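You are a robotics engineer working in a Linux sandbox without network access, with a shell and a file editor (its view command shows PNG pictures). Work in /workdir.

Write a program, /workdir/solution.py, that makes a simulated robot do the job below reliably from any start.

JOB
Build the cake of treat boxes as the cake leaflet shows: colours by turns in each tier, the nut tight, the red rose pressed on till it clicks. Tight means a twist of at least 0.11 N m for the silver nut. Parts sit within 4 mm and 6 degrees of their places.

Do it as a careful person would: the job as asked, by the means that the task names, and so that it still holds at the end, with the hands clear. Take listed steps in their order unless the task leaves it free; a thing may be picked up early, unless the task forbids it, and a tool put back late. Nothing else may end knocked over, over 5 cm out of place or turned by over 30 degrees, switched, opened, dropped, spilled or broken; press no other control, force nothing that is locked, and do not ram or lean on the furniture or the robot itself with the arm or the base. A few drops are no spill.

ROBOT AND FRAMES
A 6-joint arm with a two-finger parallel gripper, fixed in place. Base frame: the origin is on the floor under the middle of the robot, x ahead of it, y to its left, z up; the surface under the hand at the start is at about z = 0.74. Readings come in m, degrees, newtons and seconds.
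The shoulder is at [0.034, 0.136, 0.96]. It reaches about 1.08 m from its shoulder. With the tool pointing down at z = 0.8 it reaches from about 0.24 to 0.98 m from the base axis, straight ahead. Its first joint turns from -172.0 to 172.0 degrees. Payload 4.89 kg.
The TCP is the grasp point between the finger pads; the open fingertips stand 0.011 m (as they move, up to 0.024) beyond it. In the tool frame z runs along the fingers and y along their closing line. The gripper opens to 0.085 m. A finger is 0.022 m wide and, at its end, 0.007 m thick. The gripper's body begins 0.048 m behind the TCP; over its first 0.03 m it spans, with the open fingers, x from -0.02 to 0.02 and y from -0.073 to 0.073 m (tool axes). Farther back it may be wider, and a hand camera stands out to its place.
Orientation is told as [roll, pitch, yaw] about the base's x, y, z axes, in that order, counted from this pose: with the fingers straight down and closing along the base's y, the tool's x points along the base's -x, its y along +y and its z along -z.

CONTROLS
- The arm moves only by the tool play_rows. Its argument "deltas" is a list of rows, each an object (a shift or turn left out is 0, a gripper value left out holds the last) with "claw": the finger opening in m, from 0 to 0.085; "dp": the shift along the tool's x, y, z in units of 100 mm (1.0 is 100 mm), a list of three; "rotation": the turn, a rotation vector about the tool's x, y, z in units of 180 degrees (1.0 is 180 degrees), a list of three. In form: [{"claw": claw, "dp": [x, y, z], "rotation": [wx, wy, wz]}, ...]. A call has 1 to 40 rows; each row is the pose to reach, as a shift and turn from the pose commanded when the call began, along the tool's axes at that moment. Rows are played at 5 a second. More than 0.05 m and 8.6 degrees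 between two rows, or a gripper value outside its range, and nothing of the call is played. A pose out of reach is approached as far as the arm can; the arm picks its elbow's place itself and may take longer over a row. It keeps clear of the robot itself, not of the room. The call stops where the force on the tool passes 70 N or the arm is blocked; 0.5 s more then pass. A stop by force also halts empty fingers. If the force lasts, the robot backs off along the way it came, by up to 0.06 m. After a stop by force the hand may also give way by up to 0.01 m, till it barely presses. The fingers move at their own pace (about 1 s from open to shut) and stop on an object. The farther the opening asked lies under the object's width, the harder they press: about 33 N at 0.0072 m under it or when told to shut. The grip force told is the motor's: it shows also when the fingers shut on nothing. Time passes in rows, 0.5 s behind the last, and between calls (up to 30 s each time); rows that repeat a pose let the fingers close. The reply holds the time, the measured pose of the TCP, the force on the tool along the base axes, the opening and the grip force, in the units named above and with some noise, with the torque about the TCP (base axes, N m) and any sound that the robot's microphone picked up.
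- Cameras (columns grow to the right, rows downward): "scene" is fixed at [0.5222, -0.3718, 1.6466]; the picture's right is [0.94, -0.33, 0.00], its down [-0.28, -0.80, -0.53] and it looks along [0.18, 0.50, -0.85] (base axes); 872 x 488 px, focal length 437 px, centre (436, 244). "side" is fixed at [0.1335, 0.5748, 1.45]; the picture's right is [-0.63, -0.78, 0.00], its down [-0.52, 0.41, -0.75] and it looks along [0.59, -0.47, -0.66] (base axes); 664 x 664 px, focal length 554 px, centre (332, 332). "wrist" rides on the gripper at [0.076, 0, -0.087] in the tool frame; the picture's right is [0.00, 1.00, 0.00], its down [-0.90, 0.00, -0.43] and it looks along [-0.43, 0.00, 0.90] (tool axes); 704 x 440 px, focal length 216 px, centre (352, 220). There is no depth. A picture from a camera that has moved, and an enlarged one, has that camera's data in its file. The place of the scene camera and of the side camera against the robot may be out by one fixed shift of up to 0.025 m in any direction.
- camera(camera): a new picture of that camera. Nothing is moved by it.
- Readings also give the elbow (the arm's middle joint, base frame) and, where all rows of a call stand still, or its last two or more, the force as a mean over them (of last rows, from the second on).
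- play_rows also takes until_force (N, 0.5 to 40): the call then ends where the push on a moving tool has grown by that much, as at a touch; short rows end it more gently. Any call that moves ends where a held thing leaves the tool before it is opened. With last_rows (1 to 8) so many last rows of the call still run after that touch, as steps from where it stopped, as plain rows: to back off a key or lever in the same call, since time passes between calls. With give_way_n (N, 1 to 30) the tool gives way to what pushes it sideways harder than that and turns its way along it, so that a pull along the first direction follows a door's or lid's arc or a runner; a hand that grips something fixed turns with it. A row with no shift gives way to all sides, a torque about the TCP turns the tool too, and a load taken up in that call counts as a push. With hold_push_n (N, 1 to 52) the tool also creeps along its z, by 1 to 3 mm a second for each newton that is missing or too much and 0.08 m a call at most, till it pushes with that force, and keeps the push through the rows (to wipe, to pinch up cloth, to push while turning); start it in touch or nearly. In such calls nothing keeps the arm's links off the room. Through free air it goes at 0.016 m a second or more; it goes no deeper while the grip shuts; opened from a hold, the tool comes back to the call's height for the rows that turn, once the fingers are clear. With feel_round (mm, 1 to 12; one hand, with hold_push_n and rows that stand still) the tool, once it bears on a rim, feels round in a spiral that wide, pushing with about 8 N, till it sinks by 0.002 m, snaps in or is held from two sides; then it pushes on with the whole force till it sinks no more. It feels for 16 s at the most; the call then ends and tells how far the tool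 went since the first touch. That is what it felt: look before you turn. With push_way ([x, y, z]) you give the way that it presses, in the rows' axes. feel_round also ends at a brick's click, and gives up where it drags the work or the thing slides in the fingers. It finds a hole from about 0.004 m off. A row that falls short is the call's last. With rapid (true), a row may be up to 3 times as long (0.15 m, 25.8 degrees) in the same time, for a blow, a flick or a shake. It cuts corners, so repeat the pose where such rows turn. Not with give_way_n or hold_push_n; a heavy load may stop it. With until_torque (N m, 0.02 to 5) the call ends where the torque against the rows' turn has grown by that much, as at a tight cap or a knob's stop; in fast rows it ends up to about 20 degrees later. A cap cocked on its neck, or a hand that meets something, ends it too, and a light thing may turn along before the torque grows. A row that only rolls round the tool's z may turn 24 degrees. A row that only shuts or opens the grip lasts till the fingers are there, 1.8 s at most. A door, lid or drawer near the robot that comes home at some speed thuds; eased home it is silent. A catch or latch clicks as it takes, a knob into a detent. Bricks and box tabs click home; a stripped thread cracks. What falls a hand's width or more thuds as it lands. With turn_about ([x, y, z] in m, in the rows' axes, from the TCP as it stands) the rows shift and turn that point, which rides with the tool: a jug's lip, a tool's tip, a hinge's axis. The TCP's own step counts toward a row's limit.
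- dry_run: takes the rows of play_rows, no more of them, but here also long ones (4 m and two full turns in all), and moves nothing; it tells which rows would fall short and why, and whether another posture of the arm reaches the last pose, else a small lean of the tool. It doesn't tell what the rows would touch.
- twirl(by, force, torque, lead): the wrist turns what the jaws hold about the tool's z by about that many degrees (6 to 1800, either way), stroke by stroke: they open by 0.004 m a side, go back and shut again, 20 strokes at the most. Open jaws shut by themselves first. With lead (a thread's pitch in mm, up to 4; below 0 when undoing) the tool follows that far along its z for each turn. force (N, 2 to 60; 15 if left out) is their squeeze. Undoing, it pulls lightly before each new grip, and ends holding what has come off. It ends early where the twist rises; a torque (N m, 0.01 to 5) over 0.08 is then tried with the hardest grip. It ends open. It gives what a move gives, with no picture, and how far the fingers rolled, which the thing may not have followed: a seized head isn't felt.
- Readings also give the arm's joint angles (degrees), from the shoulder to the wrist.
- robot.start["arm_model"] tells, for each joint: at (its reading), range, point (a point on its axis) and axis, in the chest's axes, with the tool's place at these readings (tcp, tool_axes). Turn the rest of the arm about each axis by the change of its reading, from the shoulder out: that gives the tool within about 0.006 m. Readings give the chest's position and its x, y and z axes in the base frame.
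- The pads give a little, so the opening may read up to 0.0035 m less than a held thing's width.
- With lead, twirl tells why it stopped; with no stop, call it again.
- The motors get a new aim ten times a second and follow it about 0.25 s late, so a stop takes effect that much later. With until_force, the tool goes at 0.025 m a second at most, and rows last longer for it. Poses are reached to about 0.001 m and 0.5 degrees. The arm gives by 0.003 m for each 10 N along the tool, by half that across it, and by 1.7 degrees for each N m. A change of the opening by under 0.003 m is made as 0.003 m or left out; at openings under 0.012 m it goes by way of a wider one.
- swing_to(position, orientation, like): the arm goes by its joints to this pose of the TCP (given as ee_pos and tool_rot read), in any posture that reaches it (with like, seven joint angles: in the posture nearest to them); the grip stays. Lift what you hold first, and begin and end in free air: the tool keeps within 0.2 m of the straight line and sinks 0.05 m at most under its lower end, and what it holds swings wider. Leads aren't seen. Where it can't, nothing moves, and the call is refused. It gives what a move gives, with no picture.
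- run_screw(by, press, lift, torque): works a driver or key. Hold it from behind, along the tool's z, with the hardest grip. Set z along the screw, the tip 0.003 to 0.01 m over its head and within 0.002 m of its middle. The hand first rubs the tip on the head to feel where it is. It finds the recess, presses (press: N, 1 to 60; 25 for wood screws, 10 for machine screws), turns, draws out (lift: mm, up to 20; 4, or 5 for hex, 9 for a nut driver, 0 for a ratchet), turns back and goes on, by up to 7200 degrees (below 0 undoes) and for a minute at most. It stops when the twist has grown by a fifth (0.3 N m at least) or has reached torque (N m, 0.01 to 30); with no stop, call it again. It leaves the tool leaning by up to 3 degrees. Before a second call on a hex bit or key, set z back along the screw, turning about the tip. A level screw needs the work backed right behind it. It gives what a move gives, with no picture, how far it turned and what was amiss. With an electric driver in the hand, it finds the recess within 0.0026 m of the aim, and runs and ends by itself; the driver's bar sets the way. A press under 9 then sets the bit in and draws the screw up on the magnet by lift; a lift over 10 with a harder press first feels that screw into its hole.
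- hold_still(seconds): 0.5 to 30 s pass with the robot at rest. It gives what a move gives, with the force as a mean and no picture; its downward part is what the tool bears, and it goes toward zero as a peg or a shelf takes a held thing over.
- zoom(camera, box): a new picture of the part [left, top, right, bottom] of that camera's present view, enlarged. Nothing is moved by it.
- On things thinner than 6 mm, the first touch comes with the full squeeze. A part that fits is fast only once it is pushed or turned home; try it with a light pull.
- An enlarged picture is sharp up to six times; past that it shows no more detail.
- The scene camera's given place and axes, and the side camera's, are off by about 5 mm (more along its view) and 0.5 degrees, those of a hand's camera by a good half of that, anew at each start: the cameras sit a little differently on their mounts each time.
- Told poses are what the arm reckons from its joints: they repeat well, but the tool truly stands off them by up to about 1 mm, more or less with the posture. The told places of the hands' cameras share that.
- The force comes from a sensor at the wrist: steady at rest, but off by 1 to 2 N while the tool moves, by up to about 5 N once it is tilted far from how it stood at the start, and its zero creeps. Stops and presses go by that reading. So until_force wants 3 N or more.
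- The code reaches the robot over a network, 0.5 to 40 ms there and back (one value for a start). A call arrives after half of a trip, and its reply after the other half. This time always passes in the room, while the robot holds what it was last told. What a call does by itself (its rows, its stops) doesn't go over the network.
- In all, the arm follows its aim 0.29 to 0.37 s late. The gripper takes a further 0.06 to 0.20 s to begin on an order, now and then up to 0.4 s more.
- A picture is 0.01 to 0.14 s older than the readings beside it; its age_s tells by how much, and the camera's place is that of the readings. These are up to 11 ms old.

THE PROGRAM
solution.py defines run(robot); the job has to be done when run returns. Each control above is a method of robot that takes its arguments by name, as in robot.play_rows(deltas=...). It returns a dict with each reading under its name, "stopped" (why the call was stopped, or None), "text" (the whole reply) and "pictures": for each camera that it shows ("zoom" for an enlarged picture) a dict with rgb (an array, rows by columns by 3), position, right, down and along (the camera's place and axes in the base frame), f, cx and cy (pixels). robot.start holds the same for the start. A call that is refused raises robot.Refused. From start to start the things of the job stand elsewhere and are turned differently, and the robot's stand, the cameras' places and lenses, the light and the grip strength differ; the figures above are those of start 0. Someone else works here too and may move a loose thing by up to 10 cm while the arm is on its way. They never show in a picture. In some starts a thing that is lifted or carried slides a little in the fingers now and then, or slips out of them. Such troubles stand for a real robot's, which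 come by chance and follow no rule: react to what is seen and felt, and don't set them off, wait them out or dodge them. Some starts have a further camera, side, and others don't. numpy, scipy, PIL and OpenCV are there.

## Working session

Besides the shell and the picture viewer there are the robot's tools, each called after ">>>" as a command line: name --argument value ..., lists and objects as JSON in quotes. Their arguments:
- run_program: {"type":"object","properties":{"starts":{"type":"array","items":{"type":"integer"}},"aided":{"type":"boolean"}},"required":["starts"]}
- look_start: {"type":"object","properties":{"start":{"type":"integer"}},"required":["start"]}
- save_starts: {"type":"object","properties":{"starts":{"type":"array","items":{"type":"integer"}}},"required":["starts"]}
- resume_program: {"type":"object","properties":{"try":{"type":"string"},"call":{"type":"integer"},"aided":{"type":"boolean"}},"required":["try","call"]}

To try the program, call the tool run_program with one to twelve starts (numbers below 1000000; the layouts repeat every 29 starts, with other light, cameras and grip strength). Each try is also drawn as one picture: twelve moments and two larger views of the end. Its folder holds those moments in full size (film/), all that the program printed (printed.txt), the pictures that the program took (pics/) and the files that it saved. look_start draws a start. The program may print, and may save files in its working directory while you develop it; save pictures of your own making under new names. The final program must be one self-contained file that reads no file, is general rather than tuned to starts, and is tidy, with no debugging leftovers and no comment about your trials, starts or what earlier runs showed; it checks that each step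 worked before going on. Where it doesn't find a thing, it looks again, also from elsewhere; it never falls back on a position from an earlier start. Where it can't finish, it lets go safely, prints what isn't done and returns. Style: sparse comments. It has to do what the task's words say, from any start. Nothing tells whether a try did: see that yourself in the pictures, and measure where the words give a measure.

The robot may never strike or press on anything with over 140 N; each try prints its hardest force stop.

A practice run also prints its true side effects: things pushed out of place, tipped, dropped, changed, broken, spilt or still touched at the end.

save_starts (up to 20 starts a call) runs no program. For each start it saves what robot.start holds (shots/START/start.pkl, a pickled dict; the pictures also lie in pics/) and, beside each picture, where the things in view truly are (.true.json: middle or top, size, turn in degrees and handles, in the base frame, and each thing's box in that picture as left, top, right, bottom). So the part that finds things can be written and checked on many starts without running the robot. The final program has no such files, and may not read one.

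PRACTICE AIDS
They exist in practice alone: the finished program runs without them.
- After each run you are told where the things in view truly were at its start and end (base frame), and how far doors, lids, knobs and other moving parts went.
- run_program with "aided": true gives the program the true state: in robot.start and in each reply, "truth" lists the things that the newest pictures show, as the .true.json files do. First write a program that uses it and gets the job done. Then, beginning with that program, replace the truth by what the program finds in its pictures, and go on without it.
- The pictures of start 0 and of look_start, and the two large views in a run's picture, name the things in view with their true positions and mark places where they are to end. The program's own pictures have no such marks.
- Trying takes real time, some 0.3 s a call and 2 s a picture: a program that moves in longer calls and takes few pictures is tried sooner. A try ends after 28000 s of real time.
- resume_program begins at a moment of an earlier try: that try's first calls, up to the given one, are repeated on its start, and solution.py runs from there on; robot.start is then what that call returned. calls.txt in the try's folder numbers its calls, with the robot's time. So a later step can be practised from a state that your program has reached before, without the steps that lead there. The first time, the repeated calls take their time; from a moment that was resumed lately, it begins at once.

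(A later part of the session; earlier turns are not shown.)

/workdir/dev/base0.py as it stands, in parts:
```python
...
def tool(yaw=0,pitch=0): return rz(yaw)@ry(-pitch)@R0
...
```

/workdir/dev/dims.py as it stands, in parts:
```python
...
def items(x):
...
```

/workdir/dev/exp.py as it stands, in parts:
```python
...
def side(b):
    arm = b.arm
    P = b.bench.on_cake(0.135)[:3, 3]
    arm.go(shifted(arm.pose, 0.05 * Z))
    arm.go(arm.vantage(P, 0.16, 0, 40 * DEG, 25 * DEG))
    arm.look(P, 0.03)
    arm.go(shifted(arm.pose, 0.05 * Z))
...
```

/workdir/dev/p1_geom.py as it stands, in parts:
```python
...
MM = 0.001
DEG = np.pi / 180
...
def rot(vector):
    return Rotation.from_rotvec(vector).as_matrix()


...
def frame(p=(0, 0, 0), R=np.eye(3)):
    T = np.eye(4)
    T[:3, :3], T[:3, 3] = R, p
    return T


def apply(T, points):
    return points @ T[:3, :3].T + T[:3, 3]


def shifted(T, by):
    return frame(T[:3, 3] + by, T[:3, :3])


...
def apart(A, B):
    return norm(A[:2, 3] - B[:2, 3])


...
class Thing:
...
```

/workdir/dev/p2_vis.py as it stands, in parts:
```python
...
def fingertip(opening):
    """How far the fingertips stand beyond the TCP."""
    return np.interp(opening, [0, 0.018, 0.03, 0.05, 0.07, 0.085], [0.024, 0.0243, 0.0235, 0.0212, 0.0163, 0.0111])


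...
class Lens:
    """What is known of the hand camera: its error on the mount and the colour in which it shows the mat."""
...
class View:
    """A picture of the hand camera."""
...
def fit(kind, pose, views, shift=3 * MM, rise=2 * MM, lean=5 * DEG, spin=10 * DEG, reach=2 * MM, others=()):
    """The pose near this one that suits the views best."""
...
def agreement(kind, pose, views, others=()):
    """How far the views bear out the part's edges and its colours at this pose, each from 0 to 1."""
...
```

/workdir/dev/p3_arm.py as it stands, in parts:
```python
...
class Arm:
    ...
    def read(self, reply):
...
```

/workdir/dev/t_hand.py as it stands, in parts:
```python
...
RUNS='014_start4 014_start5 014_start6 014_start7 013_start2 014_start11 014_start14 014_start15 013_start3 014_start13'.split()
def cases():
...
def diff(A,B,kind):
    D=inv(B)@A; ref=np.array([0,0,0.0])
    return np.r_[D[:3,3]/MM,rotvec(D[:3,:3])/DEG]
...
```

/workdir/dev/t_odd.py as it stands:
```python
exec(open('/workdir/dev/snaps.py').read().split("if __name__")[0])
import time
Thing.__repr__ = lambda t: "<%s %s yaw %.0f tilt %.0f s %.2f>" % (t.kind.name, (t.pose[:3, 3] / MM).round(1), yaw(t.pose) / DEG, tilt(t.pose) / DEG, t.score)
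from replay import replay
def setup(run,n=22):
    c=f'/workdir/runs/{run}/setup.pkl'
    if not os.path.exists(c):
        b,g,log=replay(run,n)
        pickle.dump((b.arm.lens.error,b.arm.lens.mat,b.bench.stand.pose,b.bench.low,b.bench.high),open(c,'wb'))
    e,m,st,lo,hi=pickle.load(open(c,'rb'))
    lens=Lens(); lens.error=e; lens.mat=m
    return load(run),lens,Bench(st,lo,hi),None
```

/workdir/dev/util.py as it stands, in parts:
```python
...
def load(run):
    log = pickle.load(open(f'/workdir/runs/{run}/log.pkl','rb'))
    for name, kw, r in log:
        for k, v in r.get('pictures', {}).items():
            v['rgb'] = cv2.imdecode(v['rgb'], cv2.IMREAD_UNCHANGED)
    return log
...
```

```bash
cd /workdir && cat > dev/t_mom.py <<'E'
import pickle,glob,numpy as np
for d in sorted(glob.glob('/workdir/runs/014*')+glob.glob('/workdir/runs/013*')):
    log=pickle.load(open(d+'/log.pkl','rb'))
    ks=[i for i,(n,k,r) in enumerate(log) if n=='twirl']
    if not ks: continue
    print(d.split('/')[-1], [ (log[i][0][:2], log[i][2].get('moment',[0,0,0])[2]) for i in range(ks[0]-2,ks[-1]+6)])
    if d.endswith('start6'):
        for i in range(ks[-1],ks[-1]+4): print(log[i][2]['text'])
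E
python3 dev/t_mom.py; grep -h -A1 -B1 "spot False 0.[0-2]" runs/014*/out.txt | cut -c1-150 | head -60
```

```text
013_start2 [('pl', 0.0), ('pl', 0.01), ('tw', -0.01), ('pl', 0.01), ('tw', 0.0), ('pl', -0.01), ('tw', -0.02), ('pl', 0.0), ('pl', 0.02), ('pl', -0.07), ('pl', -0.01), ('pl', -0.01)]
013_start3 [('pl', 0.03), ('pl', 0.03), ('tw', 0.0), ('pl', 0.02), ('tw', 0.03), ('pl', 0.03), ('tw', 0.02), ('pl', 0.01), ('pl', 0.01), ('pl', -0.04), ('pl', 0.01), ('pl', 0.01)]
014_start11 [('pl', 0.0), ('pl', 0.0), ('tw', 0.0), ('pl', -0.01), ('tw', -0.01), ('pl', 0.0), ('tw', -0.01), ('pl', 0.01), ('pl', 0.01), ('pl', -0.07), ('pl', 0.01), ('pl', 0.0)]
014_start13 [('pl', 0.01), ('pl', 0.02), ('tw', 0.0), ('pl', 0.01), ('tw', 0.02), ('pl', 0.01), ('tw', 0.02), ('pl', 0.0), ('pl', 0.0), ('pl', -0.04), ('pl', 0.0), ('pl', 0.0)]
014_start14 [('pl', 0.01), ('pl', 0.0), ('tw', -0.01), ('pl', -0.01), ('tw', 0.0), ('pl', -0.01), ('tw', -0.01), ('pl', -0.03), ('pl', -0.01), ('pl', -0.12), ('pl', -0.01), ('pl', -0.01)]
014_start15 [('pl', 0.02), ('pl', 0.01), ('tw', 0.01), ('pl', 0.0), ('tw', 0.01), ('pl', 0.01), ('tw', 0.01), ('pl', 0.0), ('pl', 0.01), ('pl', -0.1), ('pl', 0.0), ('pl', -0.01)]
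014_start4 [('pl', 0.06), ('pl', 0.04), ('tw', 0.04), ('pl', 0.02), ('tw', 0.01), ('pl', 0.01), ('tw', 0.02), ('pl', 0.02), ('pl', -0.04), ('pl', -0.04), ('pl', 0.01), ('pl', 0.0)]
014_start5 [('pl', 0.02), ('pl', 0.0), ('tw', 0.0), ('pl', 0.01), ('tw', 0.02), ('pl', 0.02), ('tw', -0.01), ('pl', 0.0), ('pl', -0.01), ('pl', -0.08), ('pl', -0.01), ('pl', -0.02)]
014_start6 [('pl', 0.02), ('pl', 0.02), ('tw', 0.01), ('pl', 0.01), ('tw', 0.01), ('pl', 0.0), ('tw', 0.01), ('pl', 0.0), ('pl', 0.01), ('pl', -0.11), ('pl', 0.01), ('pl', 0.01)]
clock: 924.7
ee_pos: [0.8467, 0.0804, 0.8957]
tool_rot: [-0.1, 0.5, 38.8]
contact_force: [0.6, 0.5, 0.0]
mean force: [0.6, 0.57, -0.23]
moment: [-0.07, 0.06, 0.01]
width: 0.0354
gripper_force: 0.0
joint angles: [-3.8, 46.2, 0.0, 61.1, 106.9, 90.4, -42.6]
elbow: [0.3662, -0.013, 1.2541]
chest position: [-0.0, -0.0001, 0.9601]
chest axes: [[1.0, 0.0, 0.0], [0.0, 1.0, 0.0], [0.0, 0.0, 1.0]]
fingers rolled: 375.0
strokes: 5
stopped: the twist at the wrist rose to the torque asked for
clock: 926.8
ee_pos: [0.8467, 0.0805, 0.8955]
tool_rot: [0.0, 0.3, -4.1]
contact_force: [1.1, 0.4, 0.1]
moment: [-0.05, 0.12, 0.0]
width: 0.0354
gripper_force: 0.1
joint angles: [-3.9, 46.1, 0.0, 61.2, 107.0, 90.0, 0.2]
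elbow: [0.366, -0.0139, 1.2548]
joints allow a turn about the tool's z of: [170.0, -170.0]
chest position: [-0.0, -0.0001, 0.9601]
chest axes: [[1.0, 0.0, 0.0], [0.0, 1.0, 0.0], [0.0, 0.0, 1.0]]
clock: 928.0
ee_pos: [0.8467, 0.0803, 0.8956]
tool_rot: [0.0, 0.3, -4.1]
contact_force: [0.8, -0.9, 0.0]
mean force: [0.74, -0.35, 0.03]
moment: [0.01, 0.09, 0.01]
width: 0.0235
gripper_force: 28.1
joint angles: [-3.9, 46.1, 0.0, 61.2, 107.0, 90.0, 0.2]
elbow: [0.366, -0.0139, 1.2548]
joints allow a turn about the tool's z of: [170.0, -170.0]
chest position: [-0.0, -0.0001, 0.9601]
chest axes: [[1.0, 0.0, 0.0], [0.0, 1.0, 0.0], [0.0, 0.0, 1.0]]
clock: 929.2
ee_pos: [0.8468, 0.0805, 0.8956]
tool_rot: [-0.2, 0.1, -4.5]
contact_force: [0.9, 0.7, -0.1]
moment: [-0.13, 0.1, -0.11]
width: 0.0235
gripper_force: 27.5
joint angles: [-3.9, 46.1, 0.0, 61.3, 107.3, 90.2, 0.6]
elbow: [0.366, -0.0139, 1.2548]
joints allow a turn about the tool's z of: [170.0, -170.0]
chest position: [-0.0, -0.0001, 0.9601]
chest axes: [[1.0, 0.0, 0.0], [0.0, 1.0, 0.0], [0.0, 0.0, 1.0]]
stopped in row 4: the torque grew by the amount asked; the commanded pose is now the measured one
014_start7 [('pl', 0.02), ('pl', 0.03), ('tw', 0.02), ('pl', 0.01), ('tw', 0.01), ('pl', 0.03), ('tw', 0.02), ('pl', 0.02), ('pl', 0.02), ('pl', 0.0), ('pl', 0.02), ('pl', 0.01)]
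[45 108s] stock missing [] odd [<small green box [ 569.6 -220.5  758.5] yaw -148 tilt 12 s 0.69>, <column [ 505.4 -364.2  756.3] yaw 2 tilt 93 s 0.79>
[48 146s] spot False 0.01 [<column [ 547.5 -364.   754. ] yaw 176 tilt 87 s 0.01>]
[50 148s] spot False 0.47 [<column [ 412.6 -298.2  758. ] yaw 51 tilt 90 s 0.47>, <column [ 405.8 -285.   758. ] yaw 66 tilt 90 s 0.42>]
[52 150s] spot False 0.25 [<column [ 404.1 -254.4  749. ] yaw -0 tilt 0 s 0.25>, <column [ 401.2 -274.   758. ] yaw 97 tilt 90 s 0.15>]
[54 154s] spot True 0.17 [<column [ 434.9 -307.3  753.5] yaw 122 tilt 30 s 0.17>, <column [ 409.3 -266.3  751.3] yaw -149 tilt 15 s 0.08>]
--
[45 112s] spot False 1.02 [<large pink box [751.4 244.4 748.2] yaw 171 tilt 0 s 1.02>]
[47 115s] spot False 0.01 [<large pink box [751.4 244.4 748.1] yaw 171 tilt 0 s 0.30>]
[49 117s] spot False 0.01 [<large pink box [751.8 244.4 748.2] yaw 172 tilt 0 s 0.01>]
[51 119s] spot False 0.92 [<large pink box [714.6 185.9 748.6] yaw 178 tilt 0 s 0.92>, <large pink box [749.1 243.8 748.2] yaw 172 tilt 0 s 0.01>]
--
[108 206s] check 135 <large pink box [797.8 128.1 775.1] yaw 134 tilt 0 s 0.94> misfit 1.7
[110 209s] spot False 0.01 [<large blue box [804.7 331.8 748.6] yaw -172 tilt 0 s 0.01>]
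[112 211s] spot False 1.01 [<large blue box [741.7 291.1 749.2] yaw -165 tilt 0 s 1.01>, <large blue box [804.3 331.1 748.6] yaw -171 tilt 0 s 0.01>]
```

```bash
cd /workdir && cat > dev/t_hand2.py <<'E'
exec(open('/workdir/dev/t_hand.py').read().split("if __name__")[0])
def est(kind,P,view,others,bonus,accept):
    pads = (fingertip(kind.width) - 6 * MM) * Z
    best, highest, n = None, 0.0, 0
    slides=sorted(itertools.product((0, 6, -6, 14, -14, 24, -24), (0, 4, 8), (0,8,-8) if kind.orbit else (0,)), key=lambda s: abs(s[0])/6+s[1]/4+abs(s[2])/6)
    for pitch, drop, spin in slides:
        guess = shifted(view.tool @ frame(pads, rot(pitch * DEG * Y)) @ frame(-pads) @ P @ frame(R=rot(spin*DEG*Z)), -drop * MM * Z)
        pose = fit(kind, guess, [view], shift=1.5 * MM, rise=1 * MM, lean=2 * DEG, spin=5 * DEG, reach=1.5 * MM, others=others)
        edges, colours = agreement(kind, pose, [view], others)
        n+=1
        moved=norm(apply(pose,kind.corners)-apply(view.tool@P,kind.corners),axis=1).max()
        score=edges+bonus*np.exp(-(moved/0.003)**2)
        if score > highest + 0.02 and colours > 0.4:
            best, highest, e = pose, score, edges
        if highest > accept: break
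    return (inv(view.tool)@best if best is not None else P), (e if best is not None else 0), n
C=cases()
import sys
bonus,accept=float(sys.argv[1]),float(sys.argv[2])
t=time.time(); tot=0
for c in C:
    k=KINDS[c['kind']]
    if not k.orbit or c['P0'][0,0]<0 or c['true'] is None: continue
    lens=Lens(); lens.error=c['err']; lens.mat=c['mat']; P=c['P0']; rows=[]
    for i,p,w,things,old in c['pics']:
        v=View(p,w,lens); others=[Thing(KINDS[n],T) for n,T in things if apart(T,v.tool)<0.15]
        P,e,n=est(k,P,v,others,bonus,accept); tot+=n
        rows.append((i,diff(P,c['true'],k),round(e,2),n))
    d=rows[-2][1]; d0=diff(c['P0'],c['true'],k)
    if abs(d[:3]).max()>1.5 or abs(d[3:]).max()>2 or abs(d0[:3]).max()>2 or abs(d0[3:]).max()>3 or min(r[2] for r in rows)<0.7:
        print(c['run'],c['kind'],'P0',d0)
        for r in rows: print('    ',*r)
print(time.time()-t,tot)
E
timeout 570 python3 dev/t_hand2.py 0.05 0.85
```

```text
014_start4 large pink box P0 [-15.09   0.51  11.17   0.11  23.21   0.4 ]
     51 [-15.13  -0.25  11.28   0.08  23.08   0.17] 0.92 1
     53 [ 1.11 -0.51  1.68 -0.23 -0.23 -0.17] 0.89 44
     57 [ 0.2  -0.46  1.01 -0.21 -0.07 -0.06] 0.93 1
014_start4 small green box P0 [-1.54  1.33  1.65  0.37  0.1   1.3 ]
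     279 [-1.54  0.48  0.85  0.14  0.02  0.06] 0.89 1
     281 [-1.69  0.47  0.61  0.09  0.04 -0.07] 0.84 1
     285 [-1.67  0.5   0.58  0.1  -0.01 -0.  ] 0.82 1
014_start4 small cream box P0 [-1.44  0.48  0.09  0.23  0.88 14.9 ]
     296 [-1.53 -0.2  -0.46  0.32  0.93 14.52] 0.86 1
     298 [-1.52 -0.25 -0.28  0.24  0.48  9.81] 0.92 1
     302 [-1.45 -0.16 -0.14  0.3   0.18  0.17] 0.92 6
     304 [-1.44 -0.17 -0.09  0.33  0.22  0.1 ] 0.91 1
     308 [-1.38 -0.14 -0.04  0.39  0.15  0.04] 0.92 1
014_start5 large blue box P0 [-1.76 -1.07 -0.24  0.29  2.18  3.2 ]
     150 [-2.26 -0.65 -0.08 -0.14  2.    3.6 ] 0.88 1
     153 [-0.49  0.66  0.46  0.11 -0.19  1.45] 0.94 1
     157 [-0.35  0.89  0.59  0.56 -0.28  1.26] 0.93 1
014_start6 small green box P0 [-1.75  0.6  -0.68  0.03  1.02  4.55]
     359 [-1.88  0.   -0.89 -0.06  1.14  4.44] 0.92 1
     361 [-1.55 -0.   -0.33 -0.18  0.15  0.74] 0.91 1
     365 [-1.41 -0.03 -0.13 -0.2   0.09  0.67] 0.91 1
013_start2 large blue box P0 [-0.65 -1.14 -0.3  -0.88  0.83  2.78]
     135 [-0.87 -1.16 -0.39 -0.86  0.82  2.71] 0.95 1
     137 [-0.06 -0.47 -0.42 -0.   -0.22  0.72] 0.91 1
014_start11 small green box P0 [-1.74 -0.01  0.94  0.05  0.18  0.2 ]
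     322 [-1.78 -0.29  0.88 -0.07  0.47 -0.03] 0.81 1
     324 [-1.77 -0.31  0.85  0.    0.5  -0.05] 0.92 1
     328 [-1.7  -0.31  0.86 -0.01  0.43 -0.04] 0.91 1
013_start3 small green box P0 [-1.84 -0.15  0.51 -0.86  0.47  0.37]
     260 [-1.84  0.53  0.28 -0.1   0.17  0.83] 0.89 1
     262 [-1.88  0.59  0.14  0.01  0.12  0.64] 0.85 1
014_start13 large blue box P0 [-12.43   1.21   8.49   0.5   14.62   1.05]
     116 [-1.    0.24 -0.49 -0.05 -0.33 -0.41] 0.86 38
     118 [-0.83  0.26 -0.42 -0.06 -0.41 -0.41] 0.9 1
     122 [-0.8   0.28 -0.4  -0.05 -0.44 -0.42] 0.9 1
014_start13 small green box P0 [-1.5   0.66  1.22  0.17  0.04  0.9 ]
     287 [-1.55  0.13  0.66  0.21  0.12  0.53] 0.9 1
     289 [-1.69  0.12  0.39  0.29  0.06  0.56] 0.84 1
     293 [-1.74  0.09  0.3   0.22  0.1   0.54] 0.85 1
014_start13 small cream box P0 [-1.29  0.07  0.08 -2.16 -1.26  0.76]
     341 [-1.89  0.64 -0.19 -0.71 -0.23  0.6 ] 0.87 1
     343 [-1.94  0.85 -0.23 -0.1  -0.17  0.35] 0.88 1
     347 [-1.9   0.75 -0.26 -0.19 -0.26  0.32] 0.91 1
014_start13 small green box P0 [-1.4   0.74  0.48  0.14 -0.46 -0.06]
     358 [-1.47  0.05  0.14 -0.01 -0.17 -0.57] 0.89 1
     360 [-1.51 -0.03  0.08 -0.19 -0.2  -0.62] 0.87 1
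     364 [-1.51 -0.02  0.03 -0.21 -0.21 -0.51] 0.85 1
6.120107412338257 492
```

```bash
cd /workdir && python3 dev/t_hand.py; cat > dev/t_out.py <<'E'
exec(open('/workdir/dev/t_hand.py').read().split("if __name__")[0])
rows={}
for run in RUNS:
    ev=pickle.load(open(f'/workdir/runs/{run}/events.pkl','rb'))
    last=None
    for e in ev:
        if e[0]=='let_go': last=e
        if e[0]=='check' and e[5] is not None and KINDS[e[2]].orbit:
            k=KINDS[e[2]]
            key=(k.height<0.05, e[4], (last[4][0,0]>0) if e[4]==1 else None)
            rows.setdefault(key,[]).append(diff(e[5],e[6],k))
for key,r in sorted(rows.items(),key=str):
    r=np.array(r); print('small,views,arcside',key,len(r),'med',np.median(r,0),'sd',r.std(0),'max',r.max(0)[:3],'min',r.min(0)[:3])
E
python3 dev/t_out.py; grep -h " down " runs/014*/out.txt | awk '{print $4}' | sort -n | tail -22 | tr '\n' ' '
```

```text
192
small 0 tipside 0 62 med [-0.36  0.02  0.14 -0.04 -0.04  0.41] p80 [0.9  0.79 0.82 0.44 0.31 0.86] max [15.09  1.56 11.17  0.95 23.21  3.2 ]
small 0 tipside 0 62 med [-0.47 -0.09 -0.01 -0.01 -0.07  0.11] p80 [0.69 0.4  0.55 0.3  0.26 0.7 ] max [1.44 1.21 1.05 0.56 0.74 1.26]
small 0 tipside 1 18 med [ 0.   -0.17  0.27 -0.14  0.03  0.31] p80 [0.58 0.67 0.54 0.64 0.56 0.95] max [0.85 1.97 0.72 1.65 1.43 2.96]
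small 0 tipside 1 18 med [ 0.06  0.08  0.03  0.06 -0.01  0.24] p80 [0.41 0.35 0.55 0.36 0.51 0.46] max [0.56 0.7  1.33 0.71 1.03 1.14]
small 1 tipside 0 37 med [-0.74  0.37  0.29  0.1   0.09  0.1 ] p80 [1.38 0.74 0.54 0.44 0.34 0.58] max [ 1.84  1.33  1.65  2.16  1.26 14.9 ]
small 1 tipside 0 37 med [-0.89 -0.02 -0.16  0.03 -0.01 -0.04] p80 [1.41 0.34 0.63 0.26 0.29 0.38] max [1.9  0.75 0.89 0.37 0.5  0.94]
small 1 tipside 1 24 med [-0.3  -0.27  1.77 -0.    7.18 -0.04] p80 [1.38 0.84 7.12 0.73 8.68 1.44] max [ 2.74  1.97  8.44  2.76 10.26  2.69]
small 1 tipside 1 24 med [ 0.32  0.3  -0.14  0.08  0.09  0.06] p80 [1.19 0.63 0.66 0.77 0.92 2.05] max [2.82 2.64 4.19 2.37 9.79 2.68]
small,views,arcside (np.False_, 1, np.False_) 18 med [-0.07 -0.16 -0.14 -0.03  0.06 -0.2 ] sd [0.32 0.5  0.07 0.05 0.04 0.36] max [0.66 0.72 0.01] min [-0.54 -1.34 -0.28]
small,views,arcside (np.False_, 1, np.True_) 62 med [ 0.41  0.11 -0.11  0.01  0.04 -0.19] sd [0.54 0.5  0.25 0.04 0.09 0.51] max [1.37 1.92 0.09] min [-1.53 -1.05 -1.64]
small,views,arcside (np.False_, 2, None) 88 med [ 0.07  0.01 -0.41  0.01  0.03 -0.14] sd [0.57 0.62 0.31 0.09 0.1  0.41] max [0.96 2.17 0.18] min [-1.4  -1.26 -1.41]
small,views,arcside (np.True_, 1, np.False_) 24 med [-0.54 -0.17 -0.04 -0.01  0.02 -0.17] sd [0.83 0.65 1.22 0.81 2.9  1.21] max [1.25 0.54 4.04] min [-2.34 -2.1  -0.11]
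small,views,arcside (np.True_, 1, np.True_) 37 med [ 0.84  0.14 -0.11  0.01 -0.03  0.02] sd [0.4  0.37 0.02 0.01 0.02 0.38] max [ 1.84  0.73 -0.04] min [ 0.16 -1.63 -0.15]
small,views,arcside (np.True_, 2, None) 75 med [ 0.12  0.05 -0.54  0.01  0.03 -0.05] sd [0.41 0.55 0.47 0.28 0.32 0.69] max [ 1.04  1.12 -0.21] min [-0.82 -1.79 -1.88]
1.5 1.5 1.5 1.5 1.5 1.6 1.6 1.7 1.8 1.9 2.8 2.9 3.2 3.4 4.9 4.9 4.9 5.3 6.3 6.6 8.8 9.1 
```

```bash
cd /workdir && cat > dev/t_out.py <<'E'
exec(open('/workdir/dev/t_hand.py').read().split("if __name__")[0])
rows={}
for run in RUNS:
    ev=pickle.load(open(f'/workdir/runs/{run}/events.pkl','rb'))
    last=None; side={}
    downs={int(l[1:].split()[0]):l.strip() for l in open(f'/workdir/runs/{run}/out.txt') if ' down ' in l and 'Trying' not in l}
    for e in ev:
        if e[0]=='inspect' and e[1] in downs and float(downs[e[1]].split()[3])>2:
            k=KINDS[e[2]]
            print(run,e[2],'arc' if e[3][0,0]>0 else 'TIP',downs[e[1]],'change',diff(e[4],e[3],k),'z of box',round((e[5]@e[3])[2,3]/MM,1))
        if e[0]=='let_go': last=e
        if e[0]=='check' and e[5] is not None and KINDS[e[2]].orbit:
            k=KINDS[e[2]]
            if e[4]==1: side[e[2],e[3]]=last[4][0,0]>0; continue
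            key=(bool(k.height<0.05), bool(side.get((e[2],e[3]))))
            rows.setdefault(key,[]).append(diff(e[5],e[6],k))
for key,r in sorted(rows.items(),key=str):
    r=np.array(r); print('small,arcside',key,len(r),'med',np.median(r,0),'sd',r.std(0),'max',r.max(0)[:3],'min',r.min(0)[:3])
E
python3 dev/t_out.py
```

```text
014_start4 large blue box TIP [109 211s] down 6.3 [0.4 0.1 0.1] change [-3.93 -2.6   1.18 -1.43  3.25  0.96] z of box 774.7
014_start4 small green box TIP [225 414s] down 2.8 [-0.2  1.  -0.5] change [-1.4  -0.77 -0.06  0.8  -1.04  0.11] z of box 820.3
014_start4 small cream box arc [302 545s] down 3.4 [0.  0.5 0.5] change [ 0.43  0.02 -0.4  -0.63 -0.13 -1.73] z of box 823.9
014_start5 small cream box TIP [333 579s] down 5.3 [ 0.2 -0.1  0.3] change [-4.81 -0.44  0.1   0.22  5.55 -2.14] z of box 822.1
014_start6 small cream box TIP [288 537s] down 8.8 [0.1 0.8 0.7] change [-0.05  0.43 -7.98 -0.36 -0.5  -0.66] z of box 820.7
014_start6 small cream box TIP [382 691s] down 4.9 [1.  0.8 0.6] change [ 0.79  0.21 -3.92 -0.3  -0.54 -0.16] z of box 820.7
014_start7 small green box TIP [288 512s] down 4.9 [0.1 0.2 0.5] change [-0.48  0.77 -4.05 -0.84 -0.43 -0.12] z of box 821.1
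014_start11 small green box TIP [233 410s] down 9.1 [ 0.4 -0.5  0.1] change [-1.1   0.02 -8.09  0.26 -0.84 -0.18] z of box 820.5
014_start14 small green box TIP [330 605s] down 4.9 [-0.1  1.4  0.2] change [ 1.22 -0.16 -3.88 -0.55 -0.38  0.86] z of box 819.9
014_start15 small green box TIP [220 408s] down 6.6 [-0.1  0.8  3.4] change [-0.96 -0.14 -8.08 -0.26 -0.9  -0.65] z of box 823.6
014_start13 large blue box TIP [156 337s] down 3.2 [0.2 0.2 0. ] change [-0.54 -1.27  1.82  0.68 -1.41 -0.92] z of box 774.6
014_start13 large blue box TIP [162 346s] down 2.9 [ 0.2 -0.3  0. ] change [-0.65 -1.32  1.51  0.46 -1.27 -0.88] z of box 774.8
small,arcside (False, False) 19 med [ 0.5  -0.03 -0.36  0.01 -0.01 -0.27] sd [0.36 0.49 0.21 0.06 0.06 0.3 ] max [ 0.96  0.51 -0.03] min [-0.31 -1.21 -0.8 ]
small,arcside (False, True) 69 med [ 0.01  0.04 -0.42  0.01  0.05 -0.14] sd [0.57 0.64 0.33 0.1  0.11 0.43] max [0.94 2.17 0.18] min [-1.4  -1.26 -1.41]
small,arcside (True, False) 34 med [ 0.11 -0.17 -0.5   0.01  0.04 -0.03] sd [0.43 0.46 0.46 0.29 0.38 0.9 ] max [ 1.04  0.36 -0.21] min [-0.82 -1.79 -1.88]
small,arcside (True, True) 41 med [ 0.18  0.34 -0.54  0.01  0.02 -0.14] sd [0.4  0.52 0.47 0.26 0.26 0.45] max [ 0.96  1.12 -0.25] min [-0.77 -1.26 -1.82]
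```

```bash
cd /workdir && head -42 runs/014_start13/out.txt | cut -c1-330; grep -h "Trying" runs/014*/out.txt runs/013*/out.txt | sort | uniq -c
```

```text
[18 24s] seen [796.21  31.26 750.11]
[22 34s] survey [796.16  31.24 748.99] [ 0.59 -0.37] [0.94 0.43] [0.9  1.02] missing [] odd [<small cream box [ 667.5 -323.9  752.9] yaw 174 tilt 4 s 0.79>, <red rose [576.7  47.9 762.2] yaw -180 tilt 88 s 0.60>, <column [583.5 318.4 746.8] yaw 178 tilt 88 s 0.90>, <small green box [ 572.7 -220.4  744.5] yaw -149 tilt 25 s 0.83>
[24 68s] spot False 0.95 [<column [583.1 318.4 746.9] yaw 178 tilt 88 s 0.95>, <column [546.  321.9 749. ] yaw -0 tilt 0 s 0.46>]
[26 72s] spot True 0.94 [<column [540.8 321.4 745.8] yaw 65 tilt 89 s 0.94>, <column [571.7 303.  737.9] yaw -1 tilt 0 s 0.17>]
Trying again: the column cannot be reached.
[45 108s] check 0 <column [796.4  31.8 775. ] yaw -2 tilt 0 s 0.23> misfit 0.6
[45 108s] stock missing [] odd [<small green box [ 569.6 -220.5  758.5] yaw -148 tilt 12 s 0.69>, <column [ 505.4 -364.2  756.3] yaw 2 tilt 93 s 0.79>, <red rose [575.5  48.9 752.7] yaw -95 tilt 88 s 0.88>] doubtful [<red rose [599.2 234.  774.7] yaw 7 tilt 165 s 0.39>, <red rose [599.5 407.  774.7] yaw 175 tilt 165 s 0.38>, <re
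[48 146s] spot False 0.01 [<column [ 547.5 -364.   754. ] yaw 176 tilt 87 s 0.01>]
[50 148s] spot False 0.47 [<column [ 412.6 -298.2  758. ] yaw 51 tilt 90 s 0.47>, <column [ 405.8 -285.   758. ] yaw 66 tilt 90 s 0.42>]
[52 150s] spot False 0.25 [<column [ 404.1 -254.4  749. ] yaw -0 tilt 0 s 0.25>, <column [ 401.2 -274.   758. ] yaw 97 tilt 90 s 0.15>]
[54 154s] spot True 0.17 [<column [ 434.9 -307.3  753.5] yaw 122 tilt 30 s 0.17>, <column [ 409.3 -266.3  751.3] yaw -149 tilt 15 s 0.08>]
[56 160s] spot False 0.97 [<column [583.  318.7 748. ] yaw -177 tilt 90 s 0.97>, <column [535.2 323.1 767.1] yaw -4 tilt 88 s 0.54>]
[58 164s] spot True 0.86 [<column [540.7 321.6 745.3] yaw 87 tilt 89 s 0.86>, <column [575.8 300.5 739.9] yaw -1 tilt 7 s 0.19>]
[60 170s] spot False 0.81 [<column [583.4 318.5 745.8] yaw 76 tilt 88 s 0.81>]
[62 174s] gripped False 0.0172 [0.6 0.2 1.4] lean 28
[64 175s] inspect [ 0.45 -1.18 -0.62] [-1.23  0.21 -0.02] 0.97
[64 175s] set aside <column [617.2 344.2 749. ] yaw 180 tilt 0 s 1.00>
[66 181s] inspect [0.07 0.61 0.01] [ 1.34 -0.1  -0.12] 1.0
[72 192s] spot False 1.01 [<column [616.9 345.7 749. ] yaw -1 tilt 0 s 1.01>]
[74 194s] spot False 0.99 [<column [616.9 345.7 748.7] yaw -1 tilt 0 s 1.00>, <column [638.8 351.2 758. ] yaw -164 tilt 90 s 0.26>]
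[76 199s] gripped True 0.018 [0.  0.2 3.3] lean 25
[78 200s] inspect [ 0.06  0.84 -0.53] [ 0.38 -0.28 -0.04] 0.98
[80 204s] inspect [ 0.02 -0.22 -0.3 ] [-0.14 -0.48 -0.03] 0.92
[81 204s] stand [0.42 0.11] 0.94
[85 217s] rests at 25.05157019138926 [-0.5  0.3  4.8]
[91 231s] check 0 <column [796.2  31.7 774.8] yaw 4 tilt 0 s 0.61> misfit 0.6
[93 236s] spot False 1.02 [<large pink box [751.3 195.4 748.7] yaw 171 tilt 0 s 1.02>]
[95 239s] spot False 0.97 [<large pink box [751.2 195.5 748.2] yaw 171 tilt 0 s 0.98>]
[97 244s] gripped True 0.0172 [ 0.1 -0.6  0.5] lean 0
[99 245s] inspect [ 0.14 -0.65 -0.07] [-0.05  0.05 -0.37] 0.96
[101 250s] inspect [-0.12 -0.01 -0.15] [-0.02  0.01  0.02] 0.85
[105 256s] inspect [-0.06  0.03 -0.08] [ 0.02  0.03 -0.  ] 0.88
[105 256s] down 1.1 [ 0.  -0.1 -0.1]
[108 258s] check 45 <large pink box [844.6  80.2 774.8] yaw 46 tilt 0 s 0.91> misfit 1.0
[110 264s] spot False 1.01 [<large blue box [855.1 191.4 748.9] yaw -173 tilt 0 s 1.01>]
[112 266s] spot False 0.92 [<large blue box [855.  191.4 748.4] yaw -173 tilt 0 s 0.95>]
[114 271s] gripped True 0.0172 [-0.2 -0.6  0.4] lean 0
[116 272s] inspect [13.3  -1.27 -5.8 ] [ -0.5  -14.95  -1.46] 0.86
[118 279s] inspect [0.18 0.02 0.08] [-0.01 -0.08 -0.  ] 0.9
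[122 285s] inspect [0.03 0.02 0.01] [ 0.01 -0.03 -0.  ] 0.9
[122 285s] down 0.9 [ 0.5 -0.2  0. ]
[125 287s] check 90 <large blue box [796.4 100.7 775. ] yaw 90 tilt 0 s 0.87> misfit 1.5
      1 Trying again: the column cannot be reached.
      1 Trying again: the large blue box does not sit in its place.
      4 Trying again: the small cream box does not sit in its place.
      5 Trying again: the small green box does not sit in its place.
      6 Trying again: there is no clear way for the arm.
```

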